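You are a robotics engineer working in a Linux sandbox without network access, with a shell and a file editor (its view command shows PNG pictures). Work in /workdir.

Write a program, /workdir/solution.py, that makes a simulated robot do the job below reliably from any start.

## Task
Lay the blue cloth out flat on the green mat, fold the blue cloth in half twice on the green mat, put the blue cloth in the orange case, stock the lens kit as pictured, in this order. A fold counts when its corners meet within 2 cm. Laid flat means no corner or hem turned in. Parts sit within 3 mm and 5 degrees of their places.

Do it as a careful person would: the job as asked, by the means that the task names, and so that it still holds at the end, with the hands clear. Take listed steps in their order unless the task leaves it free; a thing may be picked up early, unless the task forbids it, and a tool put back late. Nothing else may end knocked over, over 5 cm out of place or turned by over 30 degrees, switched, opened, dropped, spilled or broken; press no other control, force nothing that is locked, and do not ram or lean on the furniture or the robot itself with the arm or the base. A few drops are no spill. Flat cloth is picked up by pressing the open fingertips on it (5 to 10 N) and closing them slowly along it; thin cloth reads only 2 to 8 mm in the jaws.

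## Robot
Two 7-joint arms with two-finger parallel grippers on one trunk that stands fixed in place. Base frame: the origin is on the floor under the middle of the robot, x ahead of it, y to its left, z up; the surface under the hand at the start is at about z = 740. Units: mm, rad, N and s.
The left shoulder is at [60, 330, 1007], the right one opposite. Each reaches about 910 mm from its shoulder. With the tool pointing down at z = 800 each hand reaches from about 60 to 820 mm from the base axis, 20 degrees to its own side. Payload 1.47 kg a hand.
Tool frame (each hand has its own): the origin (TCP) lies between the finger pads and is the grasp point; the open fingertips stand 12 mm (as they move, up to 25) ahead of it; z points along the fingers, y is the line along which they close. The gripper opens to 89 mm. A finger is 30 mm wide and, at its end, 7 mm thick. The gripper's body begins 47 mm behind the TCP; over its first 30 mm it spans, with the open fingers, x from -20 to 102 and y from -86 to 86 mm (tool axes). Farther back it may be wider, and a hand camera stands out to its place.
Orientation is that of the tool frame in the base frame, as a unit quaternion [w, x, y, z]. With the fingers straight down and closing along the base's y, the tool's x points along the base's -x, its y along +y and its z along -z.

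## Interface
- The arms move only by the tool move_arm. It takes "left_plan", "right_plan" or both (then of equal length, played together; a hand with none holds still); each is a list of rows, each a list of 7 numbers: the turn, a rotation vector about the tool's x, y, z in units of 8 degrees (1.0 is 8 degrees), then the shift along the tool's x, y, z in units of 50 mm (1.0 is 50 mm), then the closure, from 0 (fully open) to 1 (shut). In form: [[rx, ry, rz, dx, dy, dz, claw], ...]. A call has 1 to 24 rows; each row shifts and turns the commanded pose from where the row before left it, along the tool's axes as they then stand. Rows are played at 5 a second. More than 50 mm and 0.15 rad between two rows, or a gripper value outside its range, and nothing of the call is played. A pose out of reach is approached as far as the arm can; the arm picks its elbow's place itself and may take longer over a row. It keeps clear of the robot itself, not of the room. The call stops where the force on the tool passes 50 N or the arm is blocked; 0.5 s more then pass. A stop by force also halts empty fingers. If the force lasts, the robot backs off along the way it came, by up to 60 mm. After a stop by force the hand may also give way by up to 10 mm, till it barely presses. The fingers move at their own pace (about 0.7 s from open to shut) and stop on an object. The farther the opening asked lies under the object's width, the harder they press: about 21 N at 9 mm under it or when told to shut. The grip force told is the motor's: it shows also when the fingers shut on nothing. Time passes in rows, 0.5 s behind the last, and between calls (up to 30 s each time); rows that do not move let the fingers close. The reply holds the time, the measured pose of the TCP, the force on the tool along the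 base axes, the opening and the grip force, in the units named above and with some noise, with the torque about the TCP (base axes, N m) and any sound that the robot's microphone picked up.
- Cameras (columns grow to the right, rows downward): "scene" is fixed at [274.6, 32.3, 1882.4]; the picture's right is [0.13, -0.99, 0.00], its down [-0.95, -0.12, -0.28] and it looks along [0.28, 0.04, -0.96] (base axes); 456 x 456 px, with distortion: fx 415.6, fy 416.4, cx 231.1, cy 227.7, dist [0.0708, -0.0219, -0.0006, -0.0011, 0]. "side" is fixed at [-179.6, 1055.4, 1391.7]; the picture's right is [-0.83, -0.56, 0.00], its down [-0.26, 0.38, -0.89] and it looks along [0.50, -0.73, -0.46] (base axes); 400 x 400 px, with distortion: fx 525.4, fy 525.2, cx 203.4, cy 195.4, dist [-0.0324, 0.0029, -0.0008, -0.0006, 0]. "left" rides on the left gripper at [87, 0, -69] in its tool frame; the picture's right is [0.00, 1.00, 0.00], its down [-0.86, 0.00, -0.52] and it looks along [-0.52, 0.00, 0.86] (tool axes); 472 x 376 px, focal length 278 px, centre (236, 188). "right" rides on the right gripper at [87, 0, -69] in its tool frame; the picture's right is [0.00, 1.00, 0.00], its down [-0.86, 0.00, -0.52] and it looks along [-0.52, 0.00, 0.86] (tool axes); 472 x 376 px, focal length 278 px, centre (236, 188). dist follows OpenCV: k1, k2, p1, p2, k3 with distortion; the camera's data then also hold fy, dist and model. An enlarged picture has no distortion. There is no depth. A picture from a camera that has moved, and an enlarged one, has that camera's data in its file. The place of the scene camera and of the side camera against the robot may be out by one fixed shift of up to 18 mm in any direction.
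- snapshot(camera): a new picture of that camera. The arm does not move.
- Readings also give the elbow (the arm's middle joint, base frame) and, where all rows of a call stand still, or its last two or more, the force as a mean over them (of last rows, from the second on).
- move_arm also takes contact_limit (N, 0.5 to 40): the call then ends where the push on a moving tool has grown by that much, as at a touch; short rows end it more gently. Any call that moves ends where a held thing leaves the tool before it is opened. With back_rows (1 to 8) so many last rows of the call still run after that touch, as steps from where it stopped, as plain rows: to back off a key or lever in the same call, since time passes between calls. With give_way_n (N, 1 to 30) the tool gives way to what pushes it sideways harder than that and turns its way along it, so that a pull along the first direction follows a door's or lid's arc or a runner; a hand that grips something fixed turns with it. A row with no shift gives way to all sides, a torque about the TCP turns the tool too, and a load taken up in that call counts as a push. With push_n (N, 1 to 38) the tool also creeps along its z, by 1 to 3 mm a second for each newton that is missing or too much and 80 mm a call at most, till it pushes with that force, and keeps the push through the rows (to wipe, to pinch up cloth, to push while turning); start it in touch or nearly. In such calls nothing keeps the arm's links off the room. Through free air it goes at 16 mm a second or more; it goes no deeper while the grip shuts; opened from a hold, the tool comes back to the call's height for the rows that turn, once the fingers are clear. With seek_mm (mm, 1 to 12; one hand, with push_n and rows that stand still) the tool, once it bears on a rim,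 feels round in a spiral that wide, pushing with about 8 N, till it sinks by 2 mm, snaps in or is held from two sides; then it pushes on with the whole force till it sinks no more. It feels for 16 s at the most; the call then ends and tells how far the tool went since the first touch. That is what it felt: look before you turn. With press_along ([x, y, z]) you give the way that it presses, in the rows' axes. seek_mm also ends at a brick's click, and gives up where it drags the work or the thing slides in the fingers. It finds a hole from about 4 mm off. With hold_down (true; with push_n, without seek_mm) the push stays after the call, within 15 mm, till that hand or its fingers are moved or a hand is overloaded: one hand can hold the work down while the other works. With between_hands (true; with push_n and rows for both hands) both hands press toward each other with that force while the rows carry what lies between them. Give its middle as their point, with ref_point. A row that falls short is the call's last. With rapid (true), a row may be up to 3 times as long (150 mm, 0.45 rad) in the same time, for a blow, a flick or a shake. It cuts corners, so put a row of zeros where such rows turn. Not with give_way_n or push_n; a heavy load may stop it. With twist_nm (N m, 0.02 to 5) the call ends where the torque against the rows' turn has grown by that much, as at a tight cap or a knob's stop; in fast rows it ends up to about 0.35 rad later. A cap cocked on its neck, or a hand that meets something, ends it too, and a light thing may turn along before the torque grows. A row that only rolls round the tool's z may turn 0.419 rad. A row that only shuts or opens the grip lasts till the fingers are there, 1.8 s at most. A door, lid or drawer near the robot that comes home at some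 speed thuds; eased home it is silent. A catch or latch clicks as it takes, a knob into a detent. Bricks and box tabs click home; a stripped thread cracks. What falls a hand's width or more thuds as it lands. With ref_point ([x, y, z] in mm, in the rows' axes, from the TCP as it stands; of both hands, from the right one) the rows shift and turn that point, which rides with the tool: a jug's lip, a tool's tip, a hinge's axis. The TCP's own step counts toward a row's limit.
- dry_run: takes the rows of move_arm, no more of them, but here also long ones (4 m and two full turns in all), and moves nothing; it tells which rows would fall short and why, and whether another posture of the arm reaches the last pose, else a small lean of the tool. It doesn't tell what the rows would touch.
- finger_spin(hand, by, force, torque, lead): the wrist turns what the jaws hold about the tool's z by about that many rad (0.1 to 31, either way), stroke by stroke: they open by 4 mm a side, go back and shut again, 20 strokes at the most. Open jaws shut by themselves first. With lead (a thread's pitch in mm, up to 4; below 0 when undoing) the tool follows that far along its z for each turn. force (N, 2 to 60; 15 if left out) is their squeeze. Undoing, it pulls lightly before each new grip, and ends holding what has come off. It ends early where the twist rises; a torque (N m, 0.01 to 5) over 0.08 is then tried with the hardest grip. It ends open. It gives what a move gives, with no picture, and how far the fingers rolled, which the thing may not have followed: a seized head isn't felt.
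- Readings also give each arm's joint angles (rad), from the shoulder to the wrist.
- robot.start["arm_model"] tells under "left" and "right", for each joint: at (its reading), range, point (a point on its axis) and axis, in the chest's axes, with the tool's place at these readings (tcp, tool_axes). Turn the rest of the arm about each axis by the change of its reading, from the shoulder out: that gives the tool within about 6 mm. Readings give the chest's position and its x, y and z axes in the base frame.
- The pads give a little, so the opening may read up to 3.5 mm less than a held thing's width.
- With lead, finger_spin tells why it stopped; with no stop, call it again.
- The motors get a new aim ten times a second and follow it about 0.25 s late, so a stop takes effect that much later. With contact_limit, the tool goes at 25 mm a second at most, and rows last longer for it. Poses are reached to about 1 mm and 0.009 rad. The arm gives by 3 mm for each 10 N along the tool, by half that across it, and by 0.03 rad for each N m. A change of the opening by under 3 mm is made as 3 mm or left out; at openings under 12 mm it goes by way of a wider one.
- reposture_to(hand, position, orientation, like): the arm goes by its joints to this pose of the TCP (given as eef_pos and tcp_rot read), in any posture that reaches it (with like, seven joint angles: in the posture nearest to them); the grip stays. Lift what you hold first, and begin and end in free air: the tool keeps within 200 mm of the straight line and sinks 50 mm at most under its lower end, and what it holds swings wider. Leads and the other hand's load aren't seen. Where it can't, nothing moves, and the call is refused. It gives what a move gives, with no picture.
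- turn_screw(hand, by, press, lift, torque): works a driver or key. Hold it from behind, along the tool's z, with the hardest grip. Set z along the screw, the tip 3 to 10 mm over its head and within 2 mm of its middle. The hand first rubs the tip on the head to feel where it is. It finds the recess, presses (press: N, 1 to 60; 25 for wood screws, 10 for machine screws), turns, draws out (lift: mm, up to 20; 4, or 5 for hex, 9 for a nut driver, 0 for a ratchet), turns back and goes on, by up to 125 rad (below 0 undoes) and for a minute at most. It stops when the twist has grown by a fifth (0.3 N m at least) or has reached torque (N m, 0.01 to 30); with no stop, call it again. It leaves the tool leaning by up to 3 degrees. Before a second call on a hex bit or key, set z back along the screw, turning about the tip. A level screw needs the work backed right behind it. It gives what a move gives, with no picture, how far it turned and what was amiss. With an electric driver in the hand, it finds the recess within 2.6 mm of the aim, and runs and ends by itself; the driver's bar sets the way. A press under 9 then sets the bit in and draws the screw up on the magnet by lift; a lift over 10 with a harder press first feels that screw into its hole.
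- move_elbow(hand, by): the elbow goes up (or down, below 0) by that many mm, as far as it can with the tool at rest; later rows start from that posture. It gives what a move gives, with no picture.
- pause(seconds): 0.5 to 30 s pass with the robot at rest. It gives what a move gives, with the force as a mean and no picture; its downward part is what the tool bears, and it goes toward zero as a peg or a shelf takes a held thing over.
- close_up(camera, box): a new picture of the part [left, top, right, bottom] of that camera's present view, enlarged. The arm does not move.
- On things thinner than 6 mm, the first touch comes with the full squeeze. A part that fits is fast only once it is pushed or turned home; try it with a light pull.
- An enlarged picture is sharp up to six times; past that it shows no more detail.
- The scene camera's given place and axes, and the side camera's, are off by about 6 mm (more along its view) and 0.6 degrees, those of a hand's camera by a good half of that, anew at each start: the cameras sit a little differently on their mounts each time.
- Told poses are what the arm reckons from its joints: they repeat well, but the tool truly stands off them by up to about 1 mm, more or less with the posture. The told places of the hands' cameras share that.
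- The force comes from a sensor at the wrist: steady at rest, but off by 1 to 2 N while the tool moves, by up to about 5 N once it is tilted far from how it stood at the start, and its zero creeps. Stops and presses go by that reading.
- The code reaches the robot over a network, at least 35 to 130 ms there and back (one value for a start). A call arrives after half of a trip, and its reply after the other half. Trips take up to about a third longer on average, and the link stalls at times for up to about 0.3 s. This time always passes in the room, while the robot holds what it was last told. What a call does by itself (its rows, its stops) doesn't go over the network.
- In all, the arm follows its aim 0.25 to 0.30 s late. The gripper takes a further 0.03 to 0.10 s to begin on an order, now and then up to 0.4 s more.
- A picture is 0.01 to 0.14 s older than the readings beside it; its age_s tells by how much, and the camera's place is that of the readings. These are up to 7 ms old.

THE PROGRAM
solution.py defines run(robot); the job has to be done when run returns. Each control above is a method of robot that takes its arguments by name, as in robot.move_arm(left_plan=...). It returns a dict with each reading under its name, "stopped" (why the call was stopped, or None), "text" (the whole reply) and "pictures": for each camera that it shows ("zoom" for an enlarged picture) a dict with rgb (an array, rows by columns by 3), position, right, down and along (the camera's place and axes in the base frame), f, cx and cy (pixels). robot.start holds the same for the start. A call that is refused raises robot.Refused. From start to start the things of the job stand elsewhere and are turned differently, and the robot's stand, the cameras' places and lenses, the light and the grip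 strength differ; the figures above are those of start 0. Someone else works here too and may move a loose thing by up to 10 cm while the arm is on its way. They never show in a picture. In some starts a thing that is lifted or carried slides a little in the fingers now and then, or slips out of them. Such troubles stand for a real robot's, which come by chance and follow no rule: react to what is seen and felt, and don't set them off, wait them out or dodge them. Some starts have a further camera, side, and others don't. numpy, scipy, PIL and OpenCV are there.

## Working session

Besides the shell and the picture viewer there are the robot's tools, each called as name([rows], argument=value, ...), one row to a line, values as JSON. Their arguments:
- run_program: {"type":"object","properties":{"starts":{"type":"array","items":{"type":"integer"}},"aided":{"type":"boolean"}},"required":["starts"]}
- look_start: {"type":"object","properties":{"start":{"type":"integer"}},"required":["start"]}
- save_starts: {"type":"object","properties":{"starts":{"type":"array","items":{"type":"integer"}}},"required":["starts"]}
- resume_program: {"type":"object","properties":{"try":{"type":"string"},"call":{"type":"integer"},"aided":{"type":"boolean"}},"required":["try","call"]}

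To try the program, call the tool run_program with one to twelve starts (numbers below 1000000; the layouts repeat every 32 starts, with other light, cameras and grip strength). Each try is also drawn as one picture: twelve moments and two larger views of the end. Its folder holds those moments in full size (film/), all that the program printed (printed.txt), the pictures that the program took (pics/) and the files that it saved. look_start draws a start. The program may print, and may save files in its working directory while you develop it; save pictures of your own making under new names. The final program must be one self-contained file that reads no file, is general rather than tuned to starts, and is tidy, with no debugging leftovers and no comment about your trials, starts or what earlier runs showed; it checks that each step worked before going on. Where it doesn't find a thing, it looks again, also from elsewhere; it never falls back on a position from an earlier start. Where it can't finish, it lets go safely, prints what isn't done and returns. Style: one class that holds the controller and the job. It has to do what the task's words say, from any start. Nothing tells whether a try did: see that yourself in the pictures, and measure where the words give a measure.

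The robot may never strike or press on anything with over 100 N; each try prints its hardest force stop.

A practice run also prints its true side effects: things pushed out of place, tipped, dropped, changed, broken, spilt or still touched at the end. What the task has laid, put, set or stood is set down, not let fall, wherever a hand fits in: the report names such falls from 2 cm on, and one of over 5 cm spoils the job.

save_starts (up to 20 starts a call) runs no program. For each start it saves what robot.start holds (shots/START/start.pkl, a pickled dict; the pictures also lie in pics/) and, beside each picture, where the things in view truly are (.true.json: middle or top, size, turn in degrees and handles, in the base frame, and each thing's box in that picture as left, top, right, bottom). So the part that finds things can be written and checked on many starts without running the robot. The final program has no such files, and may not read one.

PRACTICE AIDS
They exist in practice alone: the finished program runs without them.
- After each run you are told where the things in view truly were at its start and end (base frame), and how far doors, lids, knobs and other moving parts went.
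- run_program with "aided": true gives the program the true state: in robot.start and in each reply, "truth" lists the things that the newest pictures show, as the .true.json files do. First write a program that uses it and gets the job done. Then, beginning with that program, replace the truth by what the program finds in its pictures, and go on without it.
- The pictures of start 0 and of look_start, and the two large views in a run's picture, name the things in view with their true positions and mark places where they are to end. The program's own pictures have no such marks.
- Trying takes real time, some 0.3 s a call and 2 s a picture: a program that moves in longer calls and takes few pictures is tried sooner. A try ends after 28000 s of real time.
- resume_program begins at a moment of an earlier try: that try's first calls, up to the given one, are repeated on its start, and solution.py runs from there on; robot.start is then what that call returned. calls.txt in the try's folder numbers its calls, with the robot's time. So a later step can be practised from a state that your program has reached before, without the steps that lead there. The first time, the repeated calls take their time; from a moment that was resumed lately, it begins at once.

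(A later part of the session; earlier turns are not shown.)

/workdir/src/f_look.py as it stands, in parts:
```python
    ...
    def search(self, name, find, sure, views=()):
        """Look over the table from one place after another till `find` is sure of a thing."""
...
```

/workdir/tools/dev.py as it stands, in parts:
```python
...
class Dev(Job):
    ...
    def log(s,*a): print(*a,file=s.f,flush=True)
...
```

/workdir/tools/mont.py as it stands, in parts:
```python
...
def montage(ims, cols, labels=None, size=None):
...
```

```bash
cd /workdir; cat tools/maps.py tools/pm.sh tools/v.sh tools/lg.sh tools/mont.py; for s in 2 4 8 13; do echo == $s; ls runs/085_start$s | tr '\n' ' ' | cut -c1-900; echo; grep -E "## (LOOK|corners|TELL)" runs/085_start$s/log.txt | tail -8 | cut -c1-220; done
```

```text
import sys,glob,re,json,ast,pickle
sys.path.insert(0,'/workdir/tools'); from mont import *
exec(open('/workdir/src/a_head.py').read()); exec(open('/workdir/src/b_cloth.py').read())
def looks(run,pat='unfurl',kind='close_up'):
    "yield (n, picture, true corners)"
    lines=open(run+'/log.txt').read().split('\n'); pics=sorted(f for f in glob.glob(run+'/pics/*.png') if not f.split('/')[-1].startswith('000'))
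    calls=[(int(l.split()[0]),l) for l in lines if re.match(r'\d+ (close_up|snapshot)',l)]
    want={int(f.split('/')[-1].split('_')[1]) for f in glob.glob(run+'/v*.jpg') if pat in f}
    return calls,pics,want
#!/bin/bash
# pm.sh cols width regex [last n]: montage of the last pictures of the last run folder
cd /workdir; python3 - "$@" <<'P'
import sys,glob,re; sys.path.insert(0,'tools')
from mont import *
d=sorted(glob.glob('runs/*'))[-1]
cols,w,pat=int(sys.argv[1]),int(sys.argv[2]),sys.argv[3]; n=int(sys.argv[4]) if len(sys.argv)>4 else 99
fs=[f for f in sorted(glob.glob(d+'/pics/*.png')) if re.search(pat,f.split('/')[-1]) and not f.split('/')[-1].startswith('000')][-n:]
cv2.imwrite('view/a.png',montage([cv2.imread(f) for f in fs],cols,[f.split('/')[-1] for f in fs],(w,int(w*.8))))
P
#!/bin/bash
# v.sh cols width nper [regex] [run]: montage of dev pictures of the last run
cd /workdir; N=${5:-$(ls runs | tail -1 | cut -d_ -f1)}
python3 - "$N" "$@" <<'P'
import sys,glob,re; sys.path.insert(0,'tools')
from mont import *
N,cols,w,per=sys.argv[1],*map(int,sys.argv[2:5]); pat=sys.argv[5] if len(sys.argv)>5 else ''
ims=[];L=[]
for d in sorted(glob.glob(f'runs/{N}_*'),key=lambda d:int(re.findall(r'start(\d+)',d)[0])):
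    fs=[f for f in sorted(glob.glob(d+'/v[0-9]*.jpg')) if re.search(pat,f)]
    if not fs and pat: continue
    if per>0: fs=fs[:per]
    if per<0: fs=fs[per:]
    for f in fs: ims.append(cv2.imread(f)); L.append(d.split('_')[-1][5:]+':'+f.split('/')[-1][4:-4])
    for k in range(abs(per)-len(fs)): ims.append(np.zeros((9,9,3),np.uint8)); L.append('')
cv2.imwrite('view/a.png',montage(ims,cols,L,(w,w)))
P
#!/bin/bash
cd /workdir; cat $(ls -d runs/* | tail -1)/log.txt | grep -v -E "snapshot|close_up|touch_down|^work" | cut -c1-${1:-130}
import sys, numpy as np, cv2
def montage(ims, cols, labels=None, size=None):
    out=[]
    h=max(i.shape[0] for i in ims); w=max(i.shape[1] for i in ims)
    if size: w,h=size
    for k,i in enumerate(ims):
        if i.ndim==2: i=cv2.cvtColor(i,cv2.COLOR_GRAY2BGR)
        if size:
            s=min(w/i.shape[1],h/i.shape[0]); i=cv2.resize(i,None,fx=s,fy=s,interpolation=cv2.INTER_AREA if s<1 else cv2.INTER_CUBIC)
        c=np.zeros((h,w,3),np.uint8); c[:min(h,i.shape[0]),:min(w,i.shape[1])]=i[:h,:w]
        if labels: cv2.putText(c,str(labels[k]),(4,16),cv2.FONT_HERSHEY_SIMPLEX,0.5,(0,0,0),3); cv2.putText(c,str(labels[k]),(4,16),cv2.FONT_HERSHEY_SIMPLEX,0.5,(0,255,255),1)
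        out.append(c)
    while len(out)%cols: out.append(np.zeros((h,w,3),np.uint8))
    return np.vstack([np.hstack(out[r:r+cols]) for r in range(0,len(out),cols)])
if __name__=='__main__':
    o=sys.argv[1]; cols=int(sys.argv[2]); w=int(sys.argv[3]); fs=sys.argv[4:]
    ims=[cv2.imread(f) for f in fs]
    h=int(w*ims[0].shape[0]/ims[0].shape[1])
    cv2.imwrite(o,montage(ims,cols,[f.split('/')[-1][:-4] for f in fs],(w,h)))
== 2
calls.txt film film.png kept.pkl log.txt pics printed.txt solution.py v01_20_survey.jpg v02_70_look_at_clot.jpg v03_82_unfurl.jpg v04_94_unfurl.jpg v05_106_unfurl.jpg v06_112_look_at_clot.jpg v07_126_look_at_clot.jpg v08_129_look_at_clot.jpg v09_138_look_at_clot.jpg v10_153_look_at_clot.jpg v11_162_look_at_clot.jpg v12_171_look_at_clot.jpg v13_174_cloth_below.jpg v14_176_cloth_below.jpg v15_191_look_at_clot.jpg v16_194_cloth_below.jpg v17_212_look_at_clot.jpg v18_216_cloth_below.jpg v19_228_look_at_clot.jpg 

## LOOK open 0.98 gaps [288, 290, 291, 299, 407, 418] sides [294.0, 300.0] gap 13 area 0.95 [0] top 8.0
## LOOK open 0.99 gaps [290, 292, 293, 298, 410, 418] sides [296.0, 298.0] gap 9 area 0.95 [0] top 10.0
## LOOK open 0.51 gaps [8, 8, 287, 295, 296, 304] sides [150.0, 304.0] gap 8 area 0.49 [1] top 12.0
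## corners [[-70, 152, 1], [-72, 143, 1], [-68, -152, -3], [-71, -144, -2]] Frame(centre=array([500.3,  65.5]), angle=-15.82228097153721) case [-181.  -212.8]
## LOOK open 0.26 gaps [9, 10, 11, 14, 16, 18] sides [160.0, 149.0] gap 13 area 0.25 [2] top 20.0
## corners [[-67, 69, 1], [-67, 58, 0], [-73, 74, 6], [-81, 66, 2]] Frame(centre=array([517. , 147.7]), angle=-17.123802963120987) case [-264.1 -201. ]
## LOOK open 0.26 gaps [4, 10, 17, 20, 20, 21] sides [150.0, 157.0] gap 13 area 0.25 [2] top 25.0
## corners [[-65, 70, 6], [-71, 62, 5], [-70, 72, 23], [-72, 69, 25]] Frame(centre=array([ 693.1, -137.4]), angle=3.7097821292398976) case [10.4 -8.6]
== 4
calls.txt film film.png log.txt pics printed.txt solution.py v01_20_survey.jpg v02_70_look_at_clot.jpg v03_81_unfurl.jpg v04_87_look_at_clot.jpg v05_98_unfurl.jpg v06_110_unfurl.jpg v07_122_unfurl.jpg v08_128_look_at_clot.jpg v09_142_look_at_clot.jpg v10_145_look_at_clot.jpg v11_154_look_at_clot.jpg v12_169_look_at_clot.jpg v13_178_look_at_clot.jpg v14_187_look_at_clot.jpg v15_201_look_at_clot.jpg v16_210_look_at_clot.jpg 

## LOOK open 0.73 gaps [188, 228, 245, 247, 287, 396] sides [299.0, 290.0] gap 96 area 0.72 [] top 28.0
## LOOK open 0.76 gaps [228, 251, 253, 266, 327, 377] sides [310.0, 258.0] gap 44 area 0.75 [] top 41.0
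## LOOK open 0.95 gaps [261, 261, 288, 294, 362, 415] sides [300.0, 298.0] gap 34 area 0.95 [] top 18.0
## LOOK open 0.85 gaps [210, 252, 278, 292, 343, 387] sides [273.0, 301.0] gap 36 area 0.84 [] top 33.0
## LOOK open 0.98 gaps [274, 282, 293, 294, 392, 415] sides [301.0, 300.0] gap 24 area 0.96 [] top 19.0
## LOOK open 0.98 gaps [264, 276, 293, 293, 378, 416] sides [299.0, 299.0] gap 25 area 0.96 [] top 13.0
## LOOK open 0.79 gaps [228, 232, 279, 286, 355, 373] sides [299.0, 240.0] gap 17 area 0.78 [] top 15.0
## LOOK open 0.80 gaps [208, 236, 275, 288, 340, 375] sides [301.0, 240.0] gap 23 area 0.78 [] top 16.0
== 8
calls.txt film film.png log.txt pics printed.txt solution.py v01_20_survey.jpg v02_70_look_at_clot.jpg v03_81_unfurl.jpg v04_87_look_at_clot.jpg v05_98_unfurl.jpg v06_110_unfurl.jpg v07_122_unfurl.jpg v08_128_look_at_clot.jpg v09_142_look_at_clot.jpg v10_151_look_at_clot.jpg v11_166_look_at_clot.jpg v12_175_look_at_clot.jpg v13_190_look_at_clot.jpg v14_199_look_at_clot.jpg 

## LOOK open 0.30 gaps [66, 80, 131, 139, 218, 260] sides [146.0, 291.0] gap 99 area 0.29 [] top 49.0
## LOOK open 0.81 gaps [206, 229, 271, 285, 344, 361] sides [293.0, 270.0] gap 37 area 0.79 [] top 30.0
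## LOOK open 0.86 gaps [225, 238, 279, 283, 360, 367] sides [265.0, 301.0] gap 18 area 0.85 [] top 16.0
## LOOK open 0.98 gaps [278, 284, 287, 292, 399, 407] sides [296.0, 296.0] gap 19 area 0.95 [] top 15.0
## LOOK open 0.87 gaps [212, 246, 285, 293, 362, 375] sides [269.0, 303.0] gap 19 area 0.85 [] top 17.0
## LOOK open 0.98 gaps [280, 286, 287, 295, 404, 408] sides [296.0, 300.0] gap 17 area 0.96 [] top 12.0
## LOOK open 0.83 gaps [216, 228, 271, 290, 356, 360] sides [298.0, 254.0] gap 11 area 0.82 [] top 21.0
## LOOK open 0.98 gaps [276, 279, 294, 296, 398, 410] sides [299.0, 297.0] gap 25 area 0.95 [] top 17.0
== 13
calls.txt film film.png kept.pkl log.txt pics printed.txt solution.py v01_20_survey.jpg v02_56_look_at_clot.jpg v03_67_unfurl.jpg v04_79_unfurl.jpg v05_91_unfurl.jpg v06_97_look_at_clot.jpg v07_111_look_at_clot.jpg v08_114_look_at_clot.jpg v09_123_look_at_clot.jpg v10_138_look_at_clot.jpg v11_147_look_at_clot.jpg v12_150_cloth_below.jpg v13_152_cloth_below.jpg v14_167_look_at_clot.jpg v15_170_cloth_below.jpg v16_189_look_at_clot.jpg v17_193_cloth_below.jpg v18_205_look_at_clot.jpg 

## LOOK open 0.86 gaps [239, 250, 285, 290, 365, 389] sides [259.0, 303.0] gap 14 area 0.84 [] top 29.0
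## LOOK open 0.98 gaps [282, 290, 293, 294, 404, 415] sides [295.0, 300.0] gap 14 area 0.95 [0] top 10.0
## LOOK open 0.50 gaps [9, 13, 287, 289, 296, 298] sides [148.0, 300.0] gap 8 area 0.48 [1] top 15.0
## corners [[-72, 150, 1], [-73, 141, 1], [-69, -148, 0], [-57, -146, 4]] Frame(centre=array([401.7,  62.1]), angle=-15.14858009424583) case [-246.1 -190. ]
## LOOK open 0.25 gaps [9, 10, 18, 53, 60, 61] sides [150.0, 151.0] gap 8 area 0.24 [2] top 31.0
## corners [[-75, 69, 1], [-76, 59, 1], [-66, 75, 3], [-15, 62, 3]] Frame(centre=array([423.3, 137.8]), angle=-17.10333646635057) case [-323.3 -174.7]
## LOOK open 0.26 gaps [6, 11, 15, 21, 31, 36] sides [149.0, 152.0] gap 9 area 0.24 [2] top 22.0
## corners [[-72, 72, 5], [-76, 67, 5], [-61, 69, 8], [-41, 77, 7]] Frame(centre=array([ 564.8, -198.9]), angle=-2.436624807650169) case [ 0.8 -6.2]
```

```bash
cd /workdir; python3 - <<'P'
import sys; sys.path.insert(0,'tools')
from mont import *
fs=['runs/085_start2/v15_191_look_at_clot.jpg','runs/085_start2/v17_212_look_at_clot.jpg','runs/085_start2/v18_216_cloth_below.jpg','runs/085_start2/v19_228_look_at_clot.jpg',
'runs/085_start13/v14_167_look_at_clot.jpg','runs/085_start13/v16_189_look_at_clot.jpg','runs/085_start13/v17_193_cloth_below.jpg','runs/085_start13/v18_205_look_at_clot.jpg']
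ims=[]
for f in fs:
    im=cv2.imread(f); h,w=im.shape[:2]; ims.append(im[h//2-180:h//2+180,w//2-180:w//2+180])
cv2.imwrite('view/a.png',montage(ims,4,[f[9:] for f in fs],(400,400)))
P
```

```text
(no output)
```

View /workdir/view/a.png

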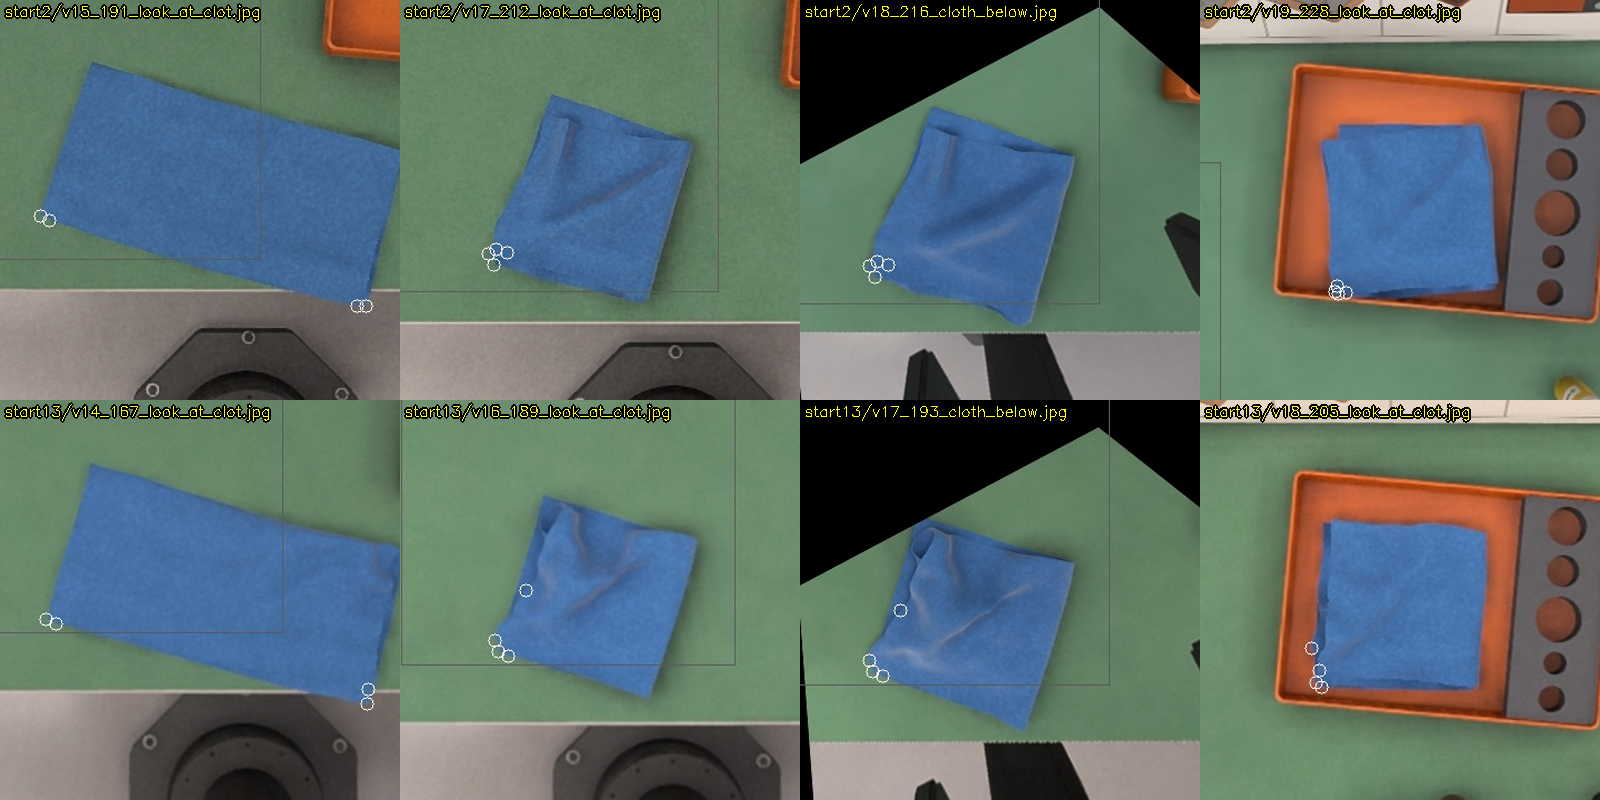

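```bash
cd /workdir; for s in 13 2; do awk '/## fold_again/{f=1} /## put_in_case/{f=0} f' runs/085_start$s/log.txt | sed -E 's/ q\[[^]]*\]//g' | cut -c1-200; done; grep -h -A12 "## fold_again" runs/0[78]*/log.txt | grep -E "clamp_overhang" | sed -E 's/ q\[[^]]*\]//g' | awk '{print $NF}' | tr '\n' ' '
```

```text
## fold_again
168 t400 move<measure_strip<fold_again L[450, 48, 150, -15, 0, 0] F[0, 1, 0] w88.8 
170 snapshot [[372, 226, 741], [368, 217, 741], [296, -63, 740], [309, -64, 744]] 0.5 755.0
## note Frame(centre=array([469.5,  41.6]), angle=-16.534317343776934) -150.3 -145.9 -26.7
171 t403 move<fold_again<pack_cloth L[482, -25, 190, -16, 0, 0] F[0, 0, -1] w88.8 
172 t408 move<clamp_overhang<fold_again R[308, -51, 32, -90, 0, 33] F[0, 0, 0] w80.0 
173 t411 move<clamp_overhang<fold_again R[341, -50, -8, -90, 0, 33] F[0, 0, 0] w80.0 
174 t413 move<clamp_overhang<fold_again R[344, -51, 25, -90, 0, 33] F[0, 0, 0] w80.0 
175 t416 clamp_overhang<fold_again<pack_cloth R[311, -51, 4, -90, 0, 33] F[2, 0, 3] w1.6 
176 t419 move<touch_down<pinch L[412, -82, 25, -16, 0, 4] F[0, 0, 0] w39.7 
177 t421 feel<touch_down<pinch L[411, -83, 1, -17, 0, 4] F[0, 1, 1] w39.7 stopped in row 4 (left hand): the force on the tool changed by as much as was asked; the commanded p
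178 t424 pinch<scoop<fold_again L[417, -69, 2, -17, 0, 4] F[-2, -3, 8] w6.4 
179 t426 move<pinch<scoop L[417, -64, 20, -17, 0, 4] F[0, 1, 0] w1.6 
180 t432 move<fold_again<pack_cloth L[469, 110, 67, -16, 0, -25] F[0, 0, 0] w1.6 R[358, 145, 62, 24, 25, -20] F[0, 0, 0] w1.6 
181 t434 move<fold_again<pack_cloth L[487, 168, 14, -16, 0, -30] F[0, 1, 0] w1.6 R[387, 217, 14, 73, 0, -33] F[0, 0, 0] w1.6 
182 t435 set_jaws<slip_off<fold_again L[486, 167, 14, -16, 0, -30] F[0, 0, 0] w23.7 R[386, 217, 13, 73, 0, -33] F[0, 0, 0] w23.7 
183 t437 move<slip_off<fold_again L[492, 189, 53, -16, 0, -30] F[0, 1, 0] w23.7 R[363, 224, 51, 73, 0, -33] F[0, 0, 0] w23.7 
184 t438 move<put_cloth_down<pack_cloth L[491, 189, 129, -16, 0, -30] F[1, 1, 0] w23.7 R[362, 224, 130, 73, 0, -33] F[0, 0, 0] w23.7 
185 t442 move<park<look_at_cloth R[380, -329, 296, 20, 0, 0] F[0, 0, 0] w88.3 
## take_easy_posture
186 t446 take_easy_posture<park<look_at_cloth R[380, -330, 295, 20, 0, 0] F[0, 0, 0] w88.3 
187 t449 move<look_down<look_at_cloth L[357, 136, 459, 0, 19, 0] F[0, 1, 0] w88.8 
189 close_up [[372, 226, 741], [368, 217, 741], [382, 229, 743], [427, 201, 743]] 0.25 771.0
## LOOK open 0.25 gaps [9, 10, 18, 53, 60, 61] sides [150.0, 151.0] gap 8 area 0.24 [2] top 31.0
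## corners [[-75, 69, 1], [-76, 59, 1], [-66, 75, 3], [-15, 62, 3]] Frame(centre=array([423.3, 137.8]), angle=-17.10333646635057) case [-323.3 -174.7]
## fold_again
192 t427 move<measure_strip<fold_again L[548, 52, 151, -16, 0, 0] F[0, 0, 0] w88.7 
194 snapshot [[474, 231, 741], [470, 223, 741], [393, -62, 737], [393, -54, 738]] 0.51 752.0
## note Frame(centre=array([569.1,  47.1]), angle=-15.925478720025865) -152.2 -148.9 -25.7
195 t430 move<fold_again<pack_cloth L[582, -19, 190, -16, 0, 0] F[-1, 0, 0] w88.7 
196 t434 move<clamp_overhang<fold_again R[408, -50, 31, -90, 0, 34] F[0, 0, -1] w79.9 
197 t437 move<clamp_overhang<fold_again R[441, -49, -8, -90, 0, 33] F[0, 0, 0] w79.9 
198 t439 move<clamp_overhang<fold_again R[443, -49, 25, -90, 0, 33] F[0, 0, 0] w79.9 
199 t442 clamp_overhang<fold_again<pack_cloth R[411, -49, 6, -90, 0, 34] F[2, 0, 5] w3.1 
200 t444 move<touch_down<pinch L[512, -82, 25, -16, 0, 4] F[-1, 0, 0] w39.4 
201 t446 feel<touch_down<pinch L[512, -81, 1, -16, 0, 4] F[-1, 1, 1] w39.4 stopped in row 4 (left hand): the force on the tool changed by as much as was asked; the commanded p
202 t450 pinch<scoop<fold_again L[517, -67, 3, -16, 0, 4] F[-2, -3, 7] w6.8 
203 t451 move<pinch<scoop L[517, -62, 19, -16, 0, 4] F[-1, 0, 0] w1.7 
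204 t456 move<fold_again<pack_cloth L[569, 118, 67, -16, 0, -25] F[-4, 2, 0] w1.7 R[456, 149, 58, 25, 24, -21] F[3, -2, 0] w2.0 
205 t459 move<fold_again<pack_cloth L[584, 178, 12, -16, -1, -30] F[-6, 4, 0] w1.7 R[487, 222, 11, 74, -1, -33] F[5, -4, 1] w2.4 
206 t461 set_jaws<slip_off<fold_again L[584, 180, 12, -16, -1, -30] F[-1, 1, 0] w23.5 R[489, 221, 11, 74, -1, -33] F[1, 0, 1] w24.1 
207 t462 move<slip_off<fold_again L[592, 198, 53, -16, 0, -30] F[-1, 1, 0] w23.5 R[459, 231, 48, 74, 0, -32] F[0, 0, 0] w24.1 
208 t464 move<put_cloth_down<pack_cloth L[592, 198, 130, -16, 0, -30] F[-1, 0, 0] w23.5 R[459, 232, 129, 74, 0, -32] F[0, 0, 0] w24.1 
209 t468 move<park<look_at_cloth R[378, -329, 297, 20, 0, 0] F[0, 0, 0] w88.7 
210 t471 move<look_down<look_at_cloth L[454, 139, 460, 0, 19, 0] F[0, 0, 0] w88.4 
212 close_up [[473, 233, 741], [470, 223, 740], [469, 240, 746], [459, 235, 742]] 0.26 760.0
## LOOK open 0.26 gaps [9, 10, 11, 14, 16, 18] sides [160.0, 149.0] gap 13 area 0.25 [2] top 20.0
## corners [[-67, 69, 1], [-67, 58, 0], [-73, 74, 6], [-81, 66, 2]] Frame(centre=array([517. , 147.7]), angle=-17.123802963120987) case [-264.1 -201. ]
w79.9 w79.9 w79.9 w2.9 w79.9 w79.9 w79.9 w2.5 w80.0 w80.0 w80.0 w2.5 w80.0 w80.0 w80.0 w2.7 w79.9 w79.9 w79.9 w3.6 w79.9 w79.9 w79.9 w2.3 w79.7 w79.7 w79.7 w2.8 w80.1 w80.1 w80.1 w2.1 w79.6 w79.6 w79.6 w2.3 w80.0 w80.0 w80.0 w1.6 w79.9 w79.9 w79.9 w3.1 
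```

```bash
cd /workdir; python3 - <<'P'
import glob,re,ast,numpy as np
np.set_printoptions(linewidth=200)
for f in sorted(glob.glob('runs/0[78]*/log.txt')):
    L=open(f).read().split('\n'); out=[]
    for i,l in enumerate(L):
        if l.startswith('## corners'):
            C=np.array(ast.literal_eval(re.search(r'\[\[.*?\]\]',l).group(0))); 
            g=re.search(r'gaps (\[.*?\]) sides (\[.*?\]) gap (\d+).*top (\S+)',L[i-1])
            out.append('   %s %s gap%s top%s'%(C.tolist(),g.group(2),g.group(3),g.group(4)))
    if out: print(f); print('\n'.join(out[:3]))
P
```

```text
runs/071_start14/log.txt
   [[-72, 148, 1], [-74, -146, -3], [-69, -146, 0], [-73, 147, 2]] [150.0, 298.0] gap6 top7.0
   [[-71, 72, 1], [-77, 69, 9], [-76, 67, 2], [-72, 71, 2]] [152.0, 148.0] gap6 top20.0
   [[-70, 75, 5], [-66, 58, 9], [-64, 58, 7], [-71, 75, 6]] [147.0, 159.0] gap7 top22.0
runs/072_start14/log.txt
   [[-72, 71, 1], [-77, 69, 9], [-76, 67, 2], [-73, 71, 2]] [152.0, 148.0] gap6 top20.0
runs/073_start14/log.txt
   [[-72, 71, 1], [-77, 68, 9], [-76, 67, 2], [-73, 71, 2]] [152.0, 148.0] gap6 top20.0
   [[-82, 80, 1], [-51, 70, 6], [-58, 66, 3], [-82, 80, 2]] [164.0, 163.0] gap22 top26.0
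   [[-77, 75, 1], [-62, 61, 5], [-63, 57, 3], [-79, 76, 1]] [157.0, 160.0] gap17 top21.0
runs/074_start14/log.txt
   [[-83, -5, 2], [-89, -1, 9], [-80, 4, 1], [-84, -3, 1]] [174.0, 115.0] gap48 top40.0
runs/075_start14/log.txt
   [[-72, 71, 1], [-77, 68, 9], [-76, 67, 2], [-73, 71, 2]] [152.0, 148.0] gap6 top20.0
   [[-70, 75, 1], [-78, 54, 5], [-76, 57, 2], [-72, 71, 2]] [152.0, 153.0] gap10 top28.0
runs/076_start14/log.txt
   [[-72, 71, 1], [-77, 68, 9], [-76, 67, 2], [-73, 71, 2]] [152.0, 148.0] gap6 top20.0
   [[-68, 71, 5], [-72, 64, 9], [-69, 66, 7], [-68, 72, 6]] [148.0, 146.0] gap20 top35.0
runs/077_start10/log.txt
   [[-68, 151, 1], [-66, -139, -5], [-67, -147, -1], [-69, 147, 6]] [149.0, 300.0] gap5 top7.0
   [[-68, 72, 1], [-62, 70, 8], [-67, 76, 2], [-67, 71, 2]] [152.0, 146.0] gap6 top20.0
   [[-75, 69, 5], [-61, 67, 12], [-63, 69, 7], [-75, 67, 7]] [154.0, 145.0] gap23 top35.0
runs/077_start24/log.txt
   [[-64, 150, 2], [-69, -137, 3], [-70, -148, 0], [-71, 145, 2]] [150.0, 301.0] gap6 top9.0
   [[-64, 74, 1], [-72, 60, 2], [-68, 70, 7], [-71, 66, 1]] [153.0, 147.0] gap7 top21.0
   [[-67, 75, 8], [-70, 59, 7], [-67, 61, 8], [-75, 72, 6]] [153.0, 147.0] gap10 top27.0
runs/077_start27/log.txt
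   [[-73, 151, 1], [-71, -141, -3], [-71, -146, 3], [-70, 149, 2]] [150.0, 299.0] gap5 top7.0
   [[-72, 74, 1], [-69, 68, 9], [-77, 66, 2], [-73, 73, 2]] [151.0, 148.0] gap5 top19.0
   [[-82, 68, 13], [-60, 58, 11], [-65, 58, 7], [-80, 67, 13]] [146.0, 163.0] gap14 top33.0
runs/077_start3/log.txt
   [[-68, -149, 7], [-73, -144, 0], [-72, 147, 1], [-72, 142, 2]] [148.0, 299.0] gap6 top10.0
   [[-70, 75, 3], [-70, 68, 6], [-72, 70, 1], [-70, 69, 2]] [149.0, 148.0] gap5 top12.0
   [[-62, 69, 9], [-60, 65, 10], [-80, 65, 18], [-80, 62, 20]] [148.0, 165.0] gap21 top27.0
runs/077_start5/log.txt
   [[-61, 150, 1], [-63, 145, 1], [-67, -145, 6], [-70, -143, 7]] [150.0, 298.0] gap12 top16.0
   [[-55, 74, 1], [-66, 76, 1], [-76, 66, 1], [-74, 66, 2]] [153.0, 149.0] gap9 top17.0
   [[-64, 72, 5], [-70, 75, 6], [-74, 69, 6], [-74, 66, 7]] [149.0, 149.0] gap26 top36.0
runs/079_start27/log.txt
   [[-70, 76, 1], [-67, 70, 9], [-75, 69, 2], [-70, 75, 2]] [149.0, 146.0] gap5 top19.0
   [[-82, 72, 5], [-69, 55, 9], [-74, 58, 7], [-81, 71, 7]] [152.0, 151.0] gap13 top27.0
runs/080_start3/log.txt
   [[-73, 76, 3], [-72, 69, 6], [-74, 71, 1], [-73, 71, 2]] [148.0, 148.0] gap5 top12.0
   [[-65, 74, 9], [-64, 61, 10], [-83, 73, 5], [-81, 72, 6]] [152.0, 164.0] gap18 top22.0
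runs/081_start0/log.txt
   [[-70, 33, 1], [17, -86, 2], [45, -83, 1], [-35, 36, 0]] [135.0, 203.0] gap48 top59.0
runs/081_start2/log.txt
   [[-53, 61, 1], [-17, 63, 15], [-44, -132, 6], [-7, -114, 16]] [124.0, 255.0] gap64 top49.0
runs/081_start7/log.txt
   [[-137, -9, 3], [-135, -26, 5], [87, 1, 1], [83, -14, 1]] [112.0, 277.0] gap41 top43.0
runs/081_start8/log.txt
   [[-59, -99, 1], [-71, -94, 1], [-63, -88, 1], [-50, 105, 1]] [135.0, 219.0] gap49 top45.0
   [[3, -42, 1], [-23, -70, 1], [-37, -39, 17], [1, 32, 38]] [196.0, 128.0] gap48 top64.0
runs/082_start0/log.txt
   [[-45, -11, 3], [-8, -98, 8], [-25, 21, 3], [-41, 19, 3]] [139.0, 204.0] gap49 top61.0
runs/083_start0/log.txt
   [[-71, -144, 11], [-73, -143, -1], [-73, 152, 2], [-68, 144, 9]] [152.0, 299.0] gap7 top16.0
   [[-80, 75, 1], [-77, 74, 5], [-73, 72, 1], [-69, 69, 2]] [155.0, 151.0] gap6 top14.0
   [[-64, 75, 6], [-61, 72, 10], [-79, 71, 6], [-73, 71, 8]] [158.0, 150.0] gap23 top27.0
runs/083_start1/log.txt
   [[-68, -142, 4], [-70, 146, 7], [-69, 148, 1], [-72, -143, -1]] [149.0, 297.0] gap6 top10.0
   [[-75, 74, 2], [-69, 69, 1], [-67, 67, 1], [-72, 73, 7]] [151.0, 149.0] gap7 top19.0
runs/083_start2/log.txt
   [[24, -82, 1], [33, 48, 1], [54, -92, 6], [54, 24, 1]] [114.0, 189.0] gap49 top46.0
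   [[-27, 53, 17], [-78, -36, -33], [-63, -55, -2], [-49, 83, 1]] [152.0, 163.0] gap35 top68.0
runs/083_start31/log.txt
   [[-68, 148, 2], [-68, -140, 4], [-69, -144, 4], [-71, 146, 2]] [149.0, 299.0] gap7 top9.0
runs/085_start13/log.txt
   [[-72, 150, 1], [-73, 141, 1], [-69, -148, 0], [-57, -146, 4]] [148.0, 300.0] gap8 top15.0
   [[-75, 69, 1], [-76, 59, 1], [-66, 75, 3], [-15, 62, 3]] [150.0, 151.0] gap8 top31.0
   [[-72, 72, 5], [-76, 67, 5], [-61, 69, 8], [-41, 77, 7]] [149.0, 152.0] gap9 top22.0
runs/085_start2/log.txt
   [[-70, 152, 1], [-72, 143, 1], [-68, -152, -3], [-71, -144, -2]] [150.0, 304.0] gap8 top12.0
   [[-67, 69, 1], [-67, 58, 0], [-73, 74, 6], [-81, 66, 2]] [160.0, 149.0] gap13 top20.0
   [[-65, 70, 6], [-71, 62, 5], [-70, 72, 23], [-72, 69, 25]] [150.0, 157.0] gap13 top25.0
```

```bash
cd /workdir; ls runs | tail -32 | tr '\n' ' '; for r in 079_start27 080_start3; do echo; echo == $r; tail -12 runs/$r/solution.py | cut -c1-220; sed -E 's/ q\[[^]]*\]//g' runs/$r/log.txt | cut -c1-170 | head -40; done; cat tools/exp_book_edge.py tools/exp_edgegrab.py tools/exp_tab.py | cut -c1-200
```

```text
077_start7 077_start8 078_start2 079_start27 080_start3 081_start0 081_start2 081_start7 081_start8 082_start0 082_start1 082_start27 082_start31 083_start0 083_start1 083_start16 083_start2 083_start31 083_start4 083_start5 083_start7 083_start8 084_start4 085_start11 085_start12 085_start13 085_start2 085_start4 085_start5 085_start7 085_start8 085_start9 
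== 079_start27
def run(robot):
    j=resumed(robot); j.cloth_place=np.array(j.T['blue cloth']['centre'][:2]); j.spine_side=-104; j.sb=[60,70,310,320]
    mv=j.move
    def move(step=45.,within=15.,**ways):
        if step!=16: return mv(step,within,**ways)
        W=ways['right']
        for part in [*np.array_split(W[:-3],2),W[-3:-2],W[-2:-1],W[-1:]]:
            mv(step,within,right=part); j.rel(Frame(np.zeros(2),part[-1][3]-135))
    j.move=move; j.pics=1
    def f():
        j.put_in_case(j.look_at_cloth()); j.put_cloth_down(); j.rel(j.compartment()); j.look_at_cloth()
    guarded(j,f)
1 snapshot [[364, 234, 741], [365, 227, 749], [357, 228, 742], [363, 233, 742]] 0.26 759.0
work Frame(centre=array([515., 175.]), angle=0) Frame(centre=array([305.,  85.]), angle=0)
2 t364 move<look_down<look_at_cloth L[347, 146, 459, 0, 19, 0] F[1, 0, 0] w88.8 
4 close_up [[364, 234, 741], [365, 227, 749], [357, 228, 742], [363, 233, 742]] 0.26 759.0
## LOOK open 0.26 gaps [1, 7, 9, 9, 10, 10] sides [149.0, 146.0] gap 5 area 0.24 [2] top 19.0
## corners [[-70, 76, 1], [-67, 70, 9], [-75, 69, 2], [-70, 75, 2]] Frame(centre=array([408.6, 140.7]), angle=-16.787045704548618) case [-272.2 -178.3]
## put_in_case
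5 t368 move<park<put_in_case L[399, 480, 294, 20, 0, 0] F[0, 0, 0] w88.8 
6 t372 move<put_in_case R[422, 116, 129, 28, 0, 0] F[0, 0, 0] w88.8 
8 snapshot [[364, 234, 741], [365, 227, 749], [357, 228, 742], [363, 233, 742]] 0.26 759.0
9 t375 move<touch_down<pinch R[455, 69, 25, 28, 0, 4] F[0, 0, 0] w54.8 
10 t377 feel<touch_down<pinch R[454, 69, -1, 28, 0, 4] F[-1, 0, 2] w54.8 stopped in row 4 (right hand): the force on the tool changed by as much as was asked; the command
11 t380 pinch<scoop<put_in_case R[444, 92, 2, 28, 0, 4] F[2, -2, 6] w2.3 
12 t381 move<pinch<scoop R[442, 93, 21, 28, 0, 4] F[0, 0, 0] w2.3 
13 t385 move<put_in_case R[488, -34, 80, 23, 0, 0] F[0, 0, 0] w2.3 
14 snapshot [[424, 76, 741], [423, 65, 746], [420, 66, 743], [423, 75, 742]] 0.18 832.0
15 close_up [[424, 76, 741], [423, 65, 746], [420, 66, 743], [423, 75, 742]] 0.18 832.0
16 t388 move<put_in_case R[572, -130, 80, 38, 0, 0] F[0, 0, 0] w2.3 
17 snapshot [[480, -36, 774], [486, -43, 773], [481, -46, 774], [480, -37, 775]] 0.2 832.0
18 close_up [[480, -36, 774], [486, -43, 773], [481, -46, 774], [480, -37, 775]] 0.2 832.0
19 t389 move<put_in_case R[596, -161, 79, 38, 0, 0] F[0, 0, 0] w2.3 
20 snapshot [[492, -67, 745], [500, -75, 749], [497, -78, 747], [493, -67, 747]] 0.19 831.0
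21 close_up [[492, -67, 745], [500, -75, 749], [497, -78, 747], [493, -67, 747]] 0.19 831.0
22 t391 move<put_in_case R[612, -180, 51, 38, 0, 0] F[0, 0, 0] w2.3 
23 snapshot [[496, -71, 745], [504, -80, 750], [501, -83, 747], [497, -72, 747]] 0.23 802.0
24 close_up [[496, -71, 745], [504, -80, 750], [501, -83, 747], [497, -72, 747]] 0.23 802.0
25 t392 move<put_in_case R[621, -195, 14, 38, 0, 0] F[0, 0, 0] w2.3 
26 snapshot [[498, -72, 745], [507, -83, 749], [504, -86, 747], [499, -73, 747]] 0.24 769.0
27 close_up [[498, -72, 745], [507, -83, 749], [504, -86, 747], [499, -73, 747]] 0.24 769.0
28 t393 set_jaws<put_in_case R[621, -195, 14, 38, 0, 0] F[0, 0, 0] w17.6 
29 t395 move<put_in_case R[635, -213, 14, 38, 0, 0] F[0, 0, 0] w17.6 
30 t396 move<put_cloth_down R[636, -213, 130, 38, 0, 0] F[0, 0, 0] w17.6 
31 snapshot [[498, -72, 745], [511, -89, 749], [506, -86, 747], [499, -73, 747]] 0.27 767.0
32 close_up [[498, -72, 745], [511, -89, 749], [506, -86, 747], [499, -73, 747]] 0.27 767.0
33 t399 move<look_down<look_at_cloth R[515, -138, 459, 0, 19, 0] F[0, 0, 0] w88.8 
35 close_up [[498, -72, 745], [511, -89, 749], [506, -86, 747], [499, -73, 747]] 0.27 767.0
## LOOK open 0.27 gaps [2, 6, 14, 16, 20, 21] sides [152.0, 151.0] gap 13 area 0.25 [2] top 27.0
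## corners [[-82, 72, 5], [-69, 55, 9], [-74, 58, 7], [-81, 71, 7]] Frame(centre=array([ 578.4, -145.8]), angle=-1.2468767350820542) case [8.3 1.4]

== 080_start3
def run(robot):
    j=resumed(robot); j.cloth_place=np.array(j.T['blue cloth']['centre'][:2]); j.spine_side=-104; j.sb=[60,70,310,320]
    mv=j.move
    def move(step=45.,within=15.,**ways):
        if step!=16: return mv(step,within,**ways)
        W=ways['right']
        for part in [*np.array_split(W[:-3],2),W[-3:-2],W[-2:-1],W[-1:]]:
            mv(step,within,right=part); j.rel(Frame(np.zeros(2),part[-1][3]-135))
    j.move=move; j.pics=1
    def f():
        j.put_in_case(j.look_at_cloth()); j.put_cloth_down(); j.rel(j.compartment()); j.look_at_cloth()
    guarded(j,f)
1 snapshot [[415, 276, 743], [413, 269, 746], [412, 272, 741], [413, 271, 742]] 0.27 752.0
work Frame(centre=array([565., 160.]), angle=0) Frame(centre=array([355., 125.]), angle=0)
2 t387 move<look_down<look_at_cloth L[397, 185, 459, 0, 19, 0] F[1, 0, 0] w88.8 
4 close_up [[415, 276, 743], [413, 269, 746], [412, 272, 741], [413, 271, 742]] 0.27 752.0
## LOOK open 0.27 gaps [1, 4, 5, 5, 5, 7] sides [148.0, 148.0] gap 5 area 0.24 [2] top 12.0
## corners [[-73, 76, 3], [-72, 69, 6], [-74, 71, 1], [-73, 71, 2]] Frame(centre=array([463.2, 182.7]), angle=-16.379367463261985) case [-443.9  -60.5]
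## put_in_case
5 t391 move<park<put_in_case L[398, 481, 296, 20, 0, 0] F[1, -1, 0] w88.8 
6 t395 move<put_in_case R[479, 158, 131, 29, 0, 0] F[0, 0, 1] w88.8 
8 snapshot [[415, 276, 743], [413, 269, 746], [412, 272, 741], [413, 271, 742]] 0.27 752.0
9 t398 move<touch_down<pinch R[506, 103, 25, 28, 0, 4] F[0, 0, 1] w54.8 
10 t400 feel<touch_down<pinch R[506, 104, -1, 28, 0, 4] F[-1, -1, 2] w54.8 stopped in row 4 (right hand): the force on the tool changed by as much as was asked; the comma
11 t404 pinch<scoop<put_in_case R[496, 126, 2, 28, 0, 4] F[1, -3, 7] w2.0 
12 t404 move<pinch<scoop R[494, 127, 21, 28, 0, 4] F[0, -1, 0] w2.0 
13 t410 move<put_in_case R[481, -100, 80, 4, 0, 0] F[0, 0, 0] w2.0 
14 snapshot [[462, 35, 744], [457, 29, 746], [459, 35, 741], [459, 33, 742]] 0.2 830.0
15 close_up [[462, 35, 744], [457, 29, 746], [459, 35, 741], [459, 33, 742]] 0.2 830.0
16 t415 move<put_in_case R[622, -227, 79, 54, 0, 0] F[0, 0, 1] w2.0 
17 snapshot [[488, -161, 767], [489, -168, 770], [484, -163, 758], [486, -165, 760]] 0.21 828.0
18 close_up [[489, -162, 769], [491, -168, 773], [484, -164, 761], [487, -166, 763]] 0.21 828.0
19 t416 move<put_in_case R[654, -251, 80, 54, 0, 0] F[0, 0, 0] w2.0 
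20 snapshot [[528, -184, 751], [529, -191, 752], [519, -190, 753], [520, -191, 754]] 0.22 829.0
21 close_up [[528, -184, 751], [529, -191, 752], [519, -190, 753], [520, -191, 754]] 0.22 829.0
22 t417 move<put_in_case R[674, -266, 50, 54, 0, 0] F[0, 0, 1] w2.0 
23 snapshot [[532, -187, 749], [533, -194, 749], [520, -192, 745], [523, -194, 746]] 0.24 799.0
24 close_up [[532, -187, 749], [533, -194, 749], [520, -192, 745], [523, -193, 746]] 0.24 799.0
25 t419 move<put_in_case R[686, -274, 15, 54, 0, 0] F[0, 0, 3] w2.0 
26 snapshot [[538, -192, 750], [539, -200, 750], [524, -196, 745], [527, -198, 746]] 0.26 764.0
27 close_up [[538, -192, 750], [539, -200, 750], [524, -196, 745], [527, -198, 746]] 0.26 764.0
28 t420 set_jaws<put_in_case R[686, -275, 14, 54, 0, 0] F[0, 0, 1] w18.2 
29 t421 move<put_in_case R[706, -289, 14, 54, 0, 0] F[0, 0, 1] w18.2 
30 t422 move<put_cloth_down R[706, -289, 130, 54, 0, 0] F[0, -1, 0] w18.2 
31 snapshot [[544, -193, 749], [549, -206, 750], [527, -199, 745], [529, -200, 746]] 0.28 762.0
32 close_up [[544, -193, 749], [549, -206, 750], [527, -199, 745], [529, -200, 746]] 0.28 762.0
33 t426 move<look_down<look_at_cloth R[568, -234, 460, 0, 19, 0] F[0, -1, 0] w88.8 
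35 close_up [[544, -193, 749], [549, -206, 750], [527, -199, 745], [529, -200, 746]] 0.28 762.0
## LOOK open 0.28 gaps [2, 13, 16, 18, 21, 23] sides [152.0, 164.0] gap 18 area 0.26 [2] top 22.0
## corners [[-65, 74, 9], [-64, 61, 10], [-83, 73, 5], [-81, 72, 6]] Frame(centre=array([ 627. , -246.5]), angle=16.109270822809236) case [12.2 -5.4]
def gaps(j):
    C=np.array(j.T['blue cloth']['own_corners']); return sorted(int(np.linalg.norm(C[a]-C[b])) for a in range(4) for b in range(a))
def sides(cl): b=cl.box(); return np.round([dist(b[0],b[1]),dist(b[1],b[2])]).tolist()
def edge_pinch(j,inward,grips,depth=34,out=10,roll=4,push=7):
    span=depth+out; P={}
    for h,(edge,yaw,tilt) in grips.items():
        j.opening[h]=span
        P[h]=tip_pose(edge+inward*(depth-out)/2,0,yaw,tilt,np.sign(heading(yaw+90)@inward)*roll)
    j.touch_down(25,P)
    j.play({h:[j.row(h)]*2 for h in P},push_n=push)
    rows={h:[] for h in P}; n=10
    for o in np.linspace(span,0,n+1)[1:]:
        for h in P: j.opening[h]=o; rows[h].append(j.row(h,shift=j.axes(h).T@[*(inward*.5*span/n),0]))
    j.play({h:rows[h]+[j.row(h)]*3 for h in P},push_n=push)
SG={'left':1,'right':-1}
def book(F,beta,H,lean,arm=75,tilt=-10):
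    """F.centre: middle between the grips"""
    return {h:tip_pose(F.at(0,SG[h]*arm*np.sin(np.radians(beta))),H[h] if isinstance(H,dict) else H,F.angle+SG[h]*beta,tilt,-SG[h]*lean[h]) for h in HANDS}
def go(j,L,step): j.move(step=step,**{h:[p[h] for p in L] for h in HANDS}); j.check_hold(*HANDS)
def run(robot):
    j=dev(robot); j.act('snapshot',camera='scene'); j.true_layout(); out=[]
    cloth=j.look_at_cloth()
    try:
        b=cloth.box(); F=Frame(b.mean(0),nearest(bearing(b[1]-b[0]),45,90)); loc=F.local(cloth.outline)
        e={h:loc[np.abs(loc[:,1]-SG[h]*75)<15,0].min() for h in HANDS}; j.log(e)
        j.park('left')
        edge_pinch(j,F.ahead,{h:(F.at(e[h],SG[h]*87),F.angle+SG[h]*90,-10) for h in HANDS})
        z={'left':0,'right':0}
        G=Frame(F.at(e['left']+34,0),F.angle)
        go(j,[book(G,90,25,z,87),book(Frame(G.at(50,0),G.angle),90,150,z,87)],15)
        j.act('snapshot',camera='side')
        W=Frame(j.work.at(0,-70),0)
        go(j,[book(Frame((G.at(50,0)+W.centre)/2,22),90,150,z,87),book(W,90,150,z,87)],20)
        j.act('close_up',camera='side',box=[60,100,260,300])
        go(j,[book(W,be,150,{h:min(35,(90-be)*.55) for h in HANDS},87) for be in (75,60,45,30,20,12)],15)
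        j.act('close_up',camera='side',box=[60,100,260,300]); j.act('snapshot',camera='left'); j.act('snapshot',camera='right')
        go(j,[book(Frame(W.at(0,t),0),12,{'left':H,'right':H+d},{'left':35+a,'right':35-a},87) for t,H,d,a in ((5,128,0,0),(50,95,5,5),(130,22,10,12))],12)
        j.act('snapshot',camera='right')
        j.set_jaws(left=24); j.move(step=15,left=j.pose('left')-[*(70*j.axes('left')[:,2]),0,0,0]); j.opening['left']=89; j.move(left=j.pose('left')+[0,120,100,0,0,0])
        j.move(step=10,right=tip_pose(W.at(0,130+18),15,-5,-10,-20))
        j.slip_off('right')
        cloth=j.look_at_cloth(); out.append(('F3',j.n,gaps(j),sides(cloth)))
    except Exception as e: out.append(repr(e))
    print(out,'%.0f'%(_time.time()-j.t0))
def run(robot):
    j=dev(robot); j.act('snapshot',camera='scene'); j.true_layout(); out=[]
    try:
        xf=j.mat[:,0].min(); cloth=j.look_at_cloth(np.array([xf+120,100.])); b=cloth.box()
        G=Frame(np.array([xf,b[:,1].mean()]),0); j.log(G.local(b).tolist()); loc(j,'start',G)
        far=G.local(b)[:,0].max(); S={'left':55,'right':-55}; r=35; j.sb=[150,190,290,330]
        def P(a,hh,w,r=r,fing=-1): return {h:jaw(G,h,a,hh,w,r,S[h],fing) for h in HANDS}
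        j.opening.update(left=50,right=50); j.park('left')
        j.move(**{h:j.way_to(h,p) for h,p in P(-55,20,50).items()})
        go2=lambda L,st: j.move(step=st,**{h:[p[h] for p in L] for h in HANDS})
        go2([P(-50,-20,50),P(-13,-20,50)],10); side(j)
        go2([P(-10,-3,50)],4); side(j); loc(j,'under',G)
        glide(j,[(w,P(-10,-3,w)) for w in (43,36,29,22,15,8,0)],3); side(j); loc(j,'shut',G)
        go([P(-10,25,0)] and j,[P(-10,25,0,25),P(10,90,0,10),P(60,130,0,0)],15); side(j); loc(j,'up',G); j.picture('left'); j.picture('right')
        end=far-17
        go(j,[P(120,130,0,0),P(190,100,0,0),P(end-25,50,0,-5),P(end,14,0,-10)],15); side(j); loc(j,'over',G); j.picture('left'); j.picture('right')
        glide(j,[(w,P(end,14,w,-10)) for w in (10,20,30)],2); loc(j,'open',G)
        j.move(step=15,**{h:lifted(j.pose(h),50) for h in HANDS}); j.put_cloth_down()
        cloth=j.look_at_cloth(G.at(200,0)); loc(j,'fold2',G); out.append(('F2',j.n,gaps(j),sides(cloth)))
    except Exception as e: out.append(repr(e))
    print(out,'%.0f'%(_time.time()-j.t0))
def run(robot):
    j=dev(robot); j.act('snapshot',camera='scene'); j.true_layout(); out=[]
    try:
        xf=j.mat[:,0].min(); cloth=j.look_at_cloth(np.array([xf+120,100.])); b=cloth.box()
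        G=Frame(np.array([xf,b[:,1].mean()]),0); loc(j,'start',G)
        near=G.local(b)[:,0].min(); r=40; h='right'; T=15
        def P(a,hh,w,r=r,fing=-1,side=0):
            c=np.array([np.cos(np.radians(r)),np.sin(np.radians(r))])*w/2*fing
            p=tip_pose(G.at(a-c[0],side),hh-c[1],G.angle+90,T,-r)
            p[:3]+=tool_axes(*p[3:])@(tip_in_tool(T)-[0,0,25]); return p
        j.opening.update(right=50); j.move(left=j.way_to('left',camera_pose(G.at(190,250),300,-95,62)))
        j.move(right=j.way_to(h,P(-55,20,50)))
        j.move(step=10,right=[P(-50,-18,50),P(-20,-18,50)])
        hit=j.feel(h,P(8,-18,50),2.0,step=4); face=-20+G.local(j.pose(h))[0]-G.local(P(-20,-18,50))[0]; j.log('face',hit,face)
        A=face-5
        j.move(step=5,right=[P(A,-18,50),P(A,-3,50)]); loc(j,'under',G)
        glide(j,[(w,{h:P(A,-3,w)}) for w in (43,36,29,22,15,8,0)],3); j.picture('right',[136,100,336,260]); loc(j,'shut',G)
        j.move(step=15,right=[P(A,25,0,30),P(-5,90,0,15),P(0,145,0,5),P(25,135,0,0)]); loc(j,'up',G)
        cl=Cloth(j.picture('left').plan(G.at(150,0),200)); L=G.local(cl.outline)
        k=L[:,0]>110; ends=L[k][np.argmax(L[k]@[[1,1],[-1,1]],0)]; far,side=ends.mean(0); j.log('ends',ends.tolist())
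        tab=A-near; end=far-tab; R=150-tab; j.log('tab',tab)
        j.move(step=15,right=[P(far-150+R*np.sin(q),max(R*np.cos(q),14),0,-np.degrees(q)/9,side=side) for q in np.radians([25,45,65,80])]+[P(end,12,0,-10,side=side)]); loc(j,'over',G); j.picture('left
        glide(j,[(w,{h:P(end,12,w,-10,-1,side)}) for w in (10,20,30,45)],2); loc(j,'open',G)
        j.move(step=15,right=lifted(j.pose(h),50)); j.put_cloth_down()
        cloth=j.look_at_cloth(G.at(200,0)); loc(j,'fold2',G); out.append(('F2',j.n,gaps(j),sides(cloth)))
        j.look_down('left',G.at(100,0),260,0)
    except Exception as e: out.append(repr(e))
    print(out,'%.0f'%(_time.time()-j.t0))
```

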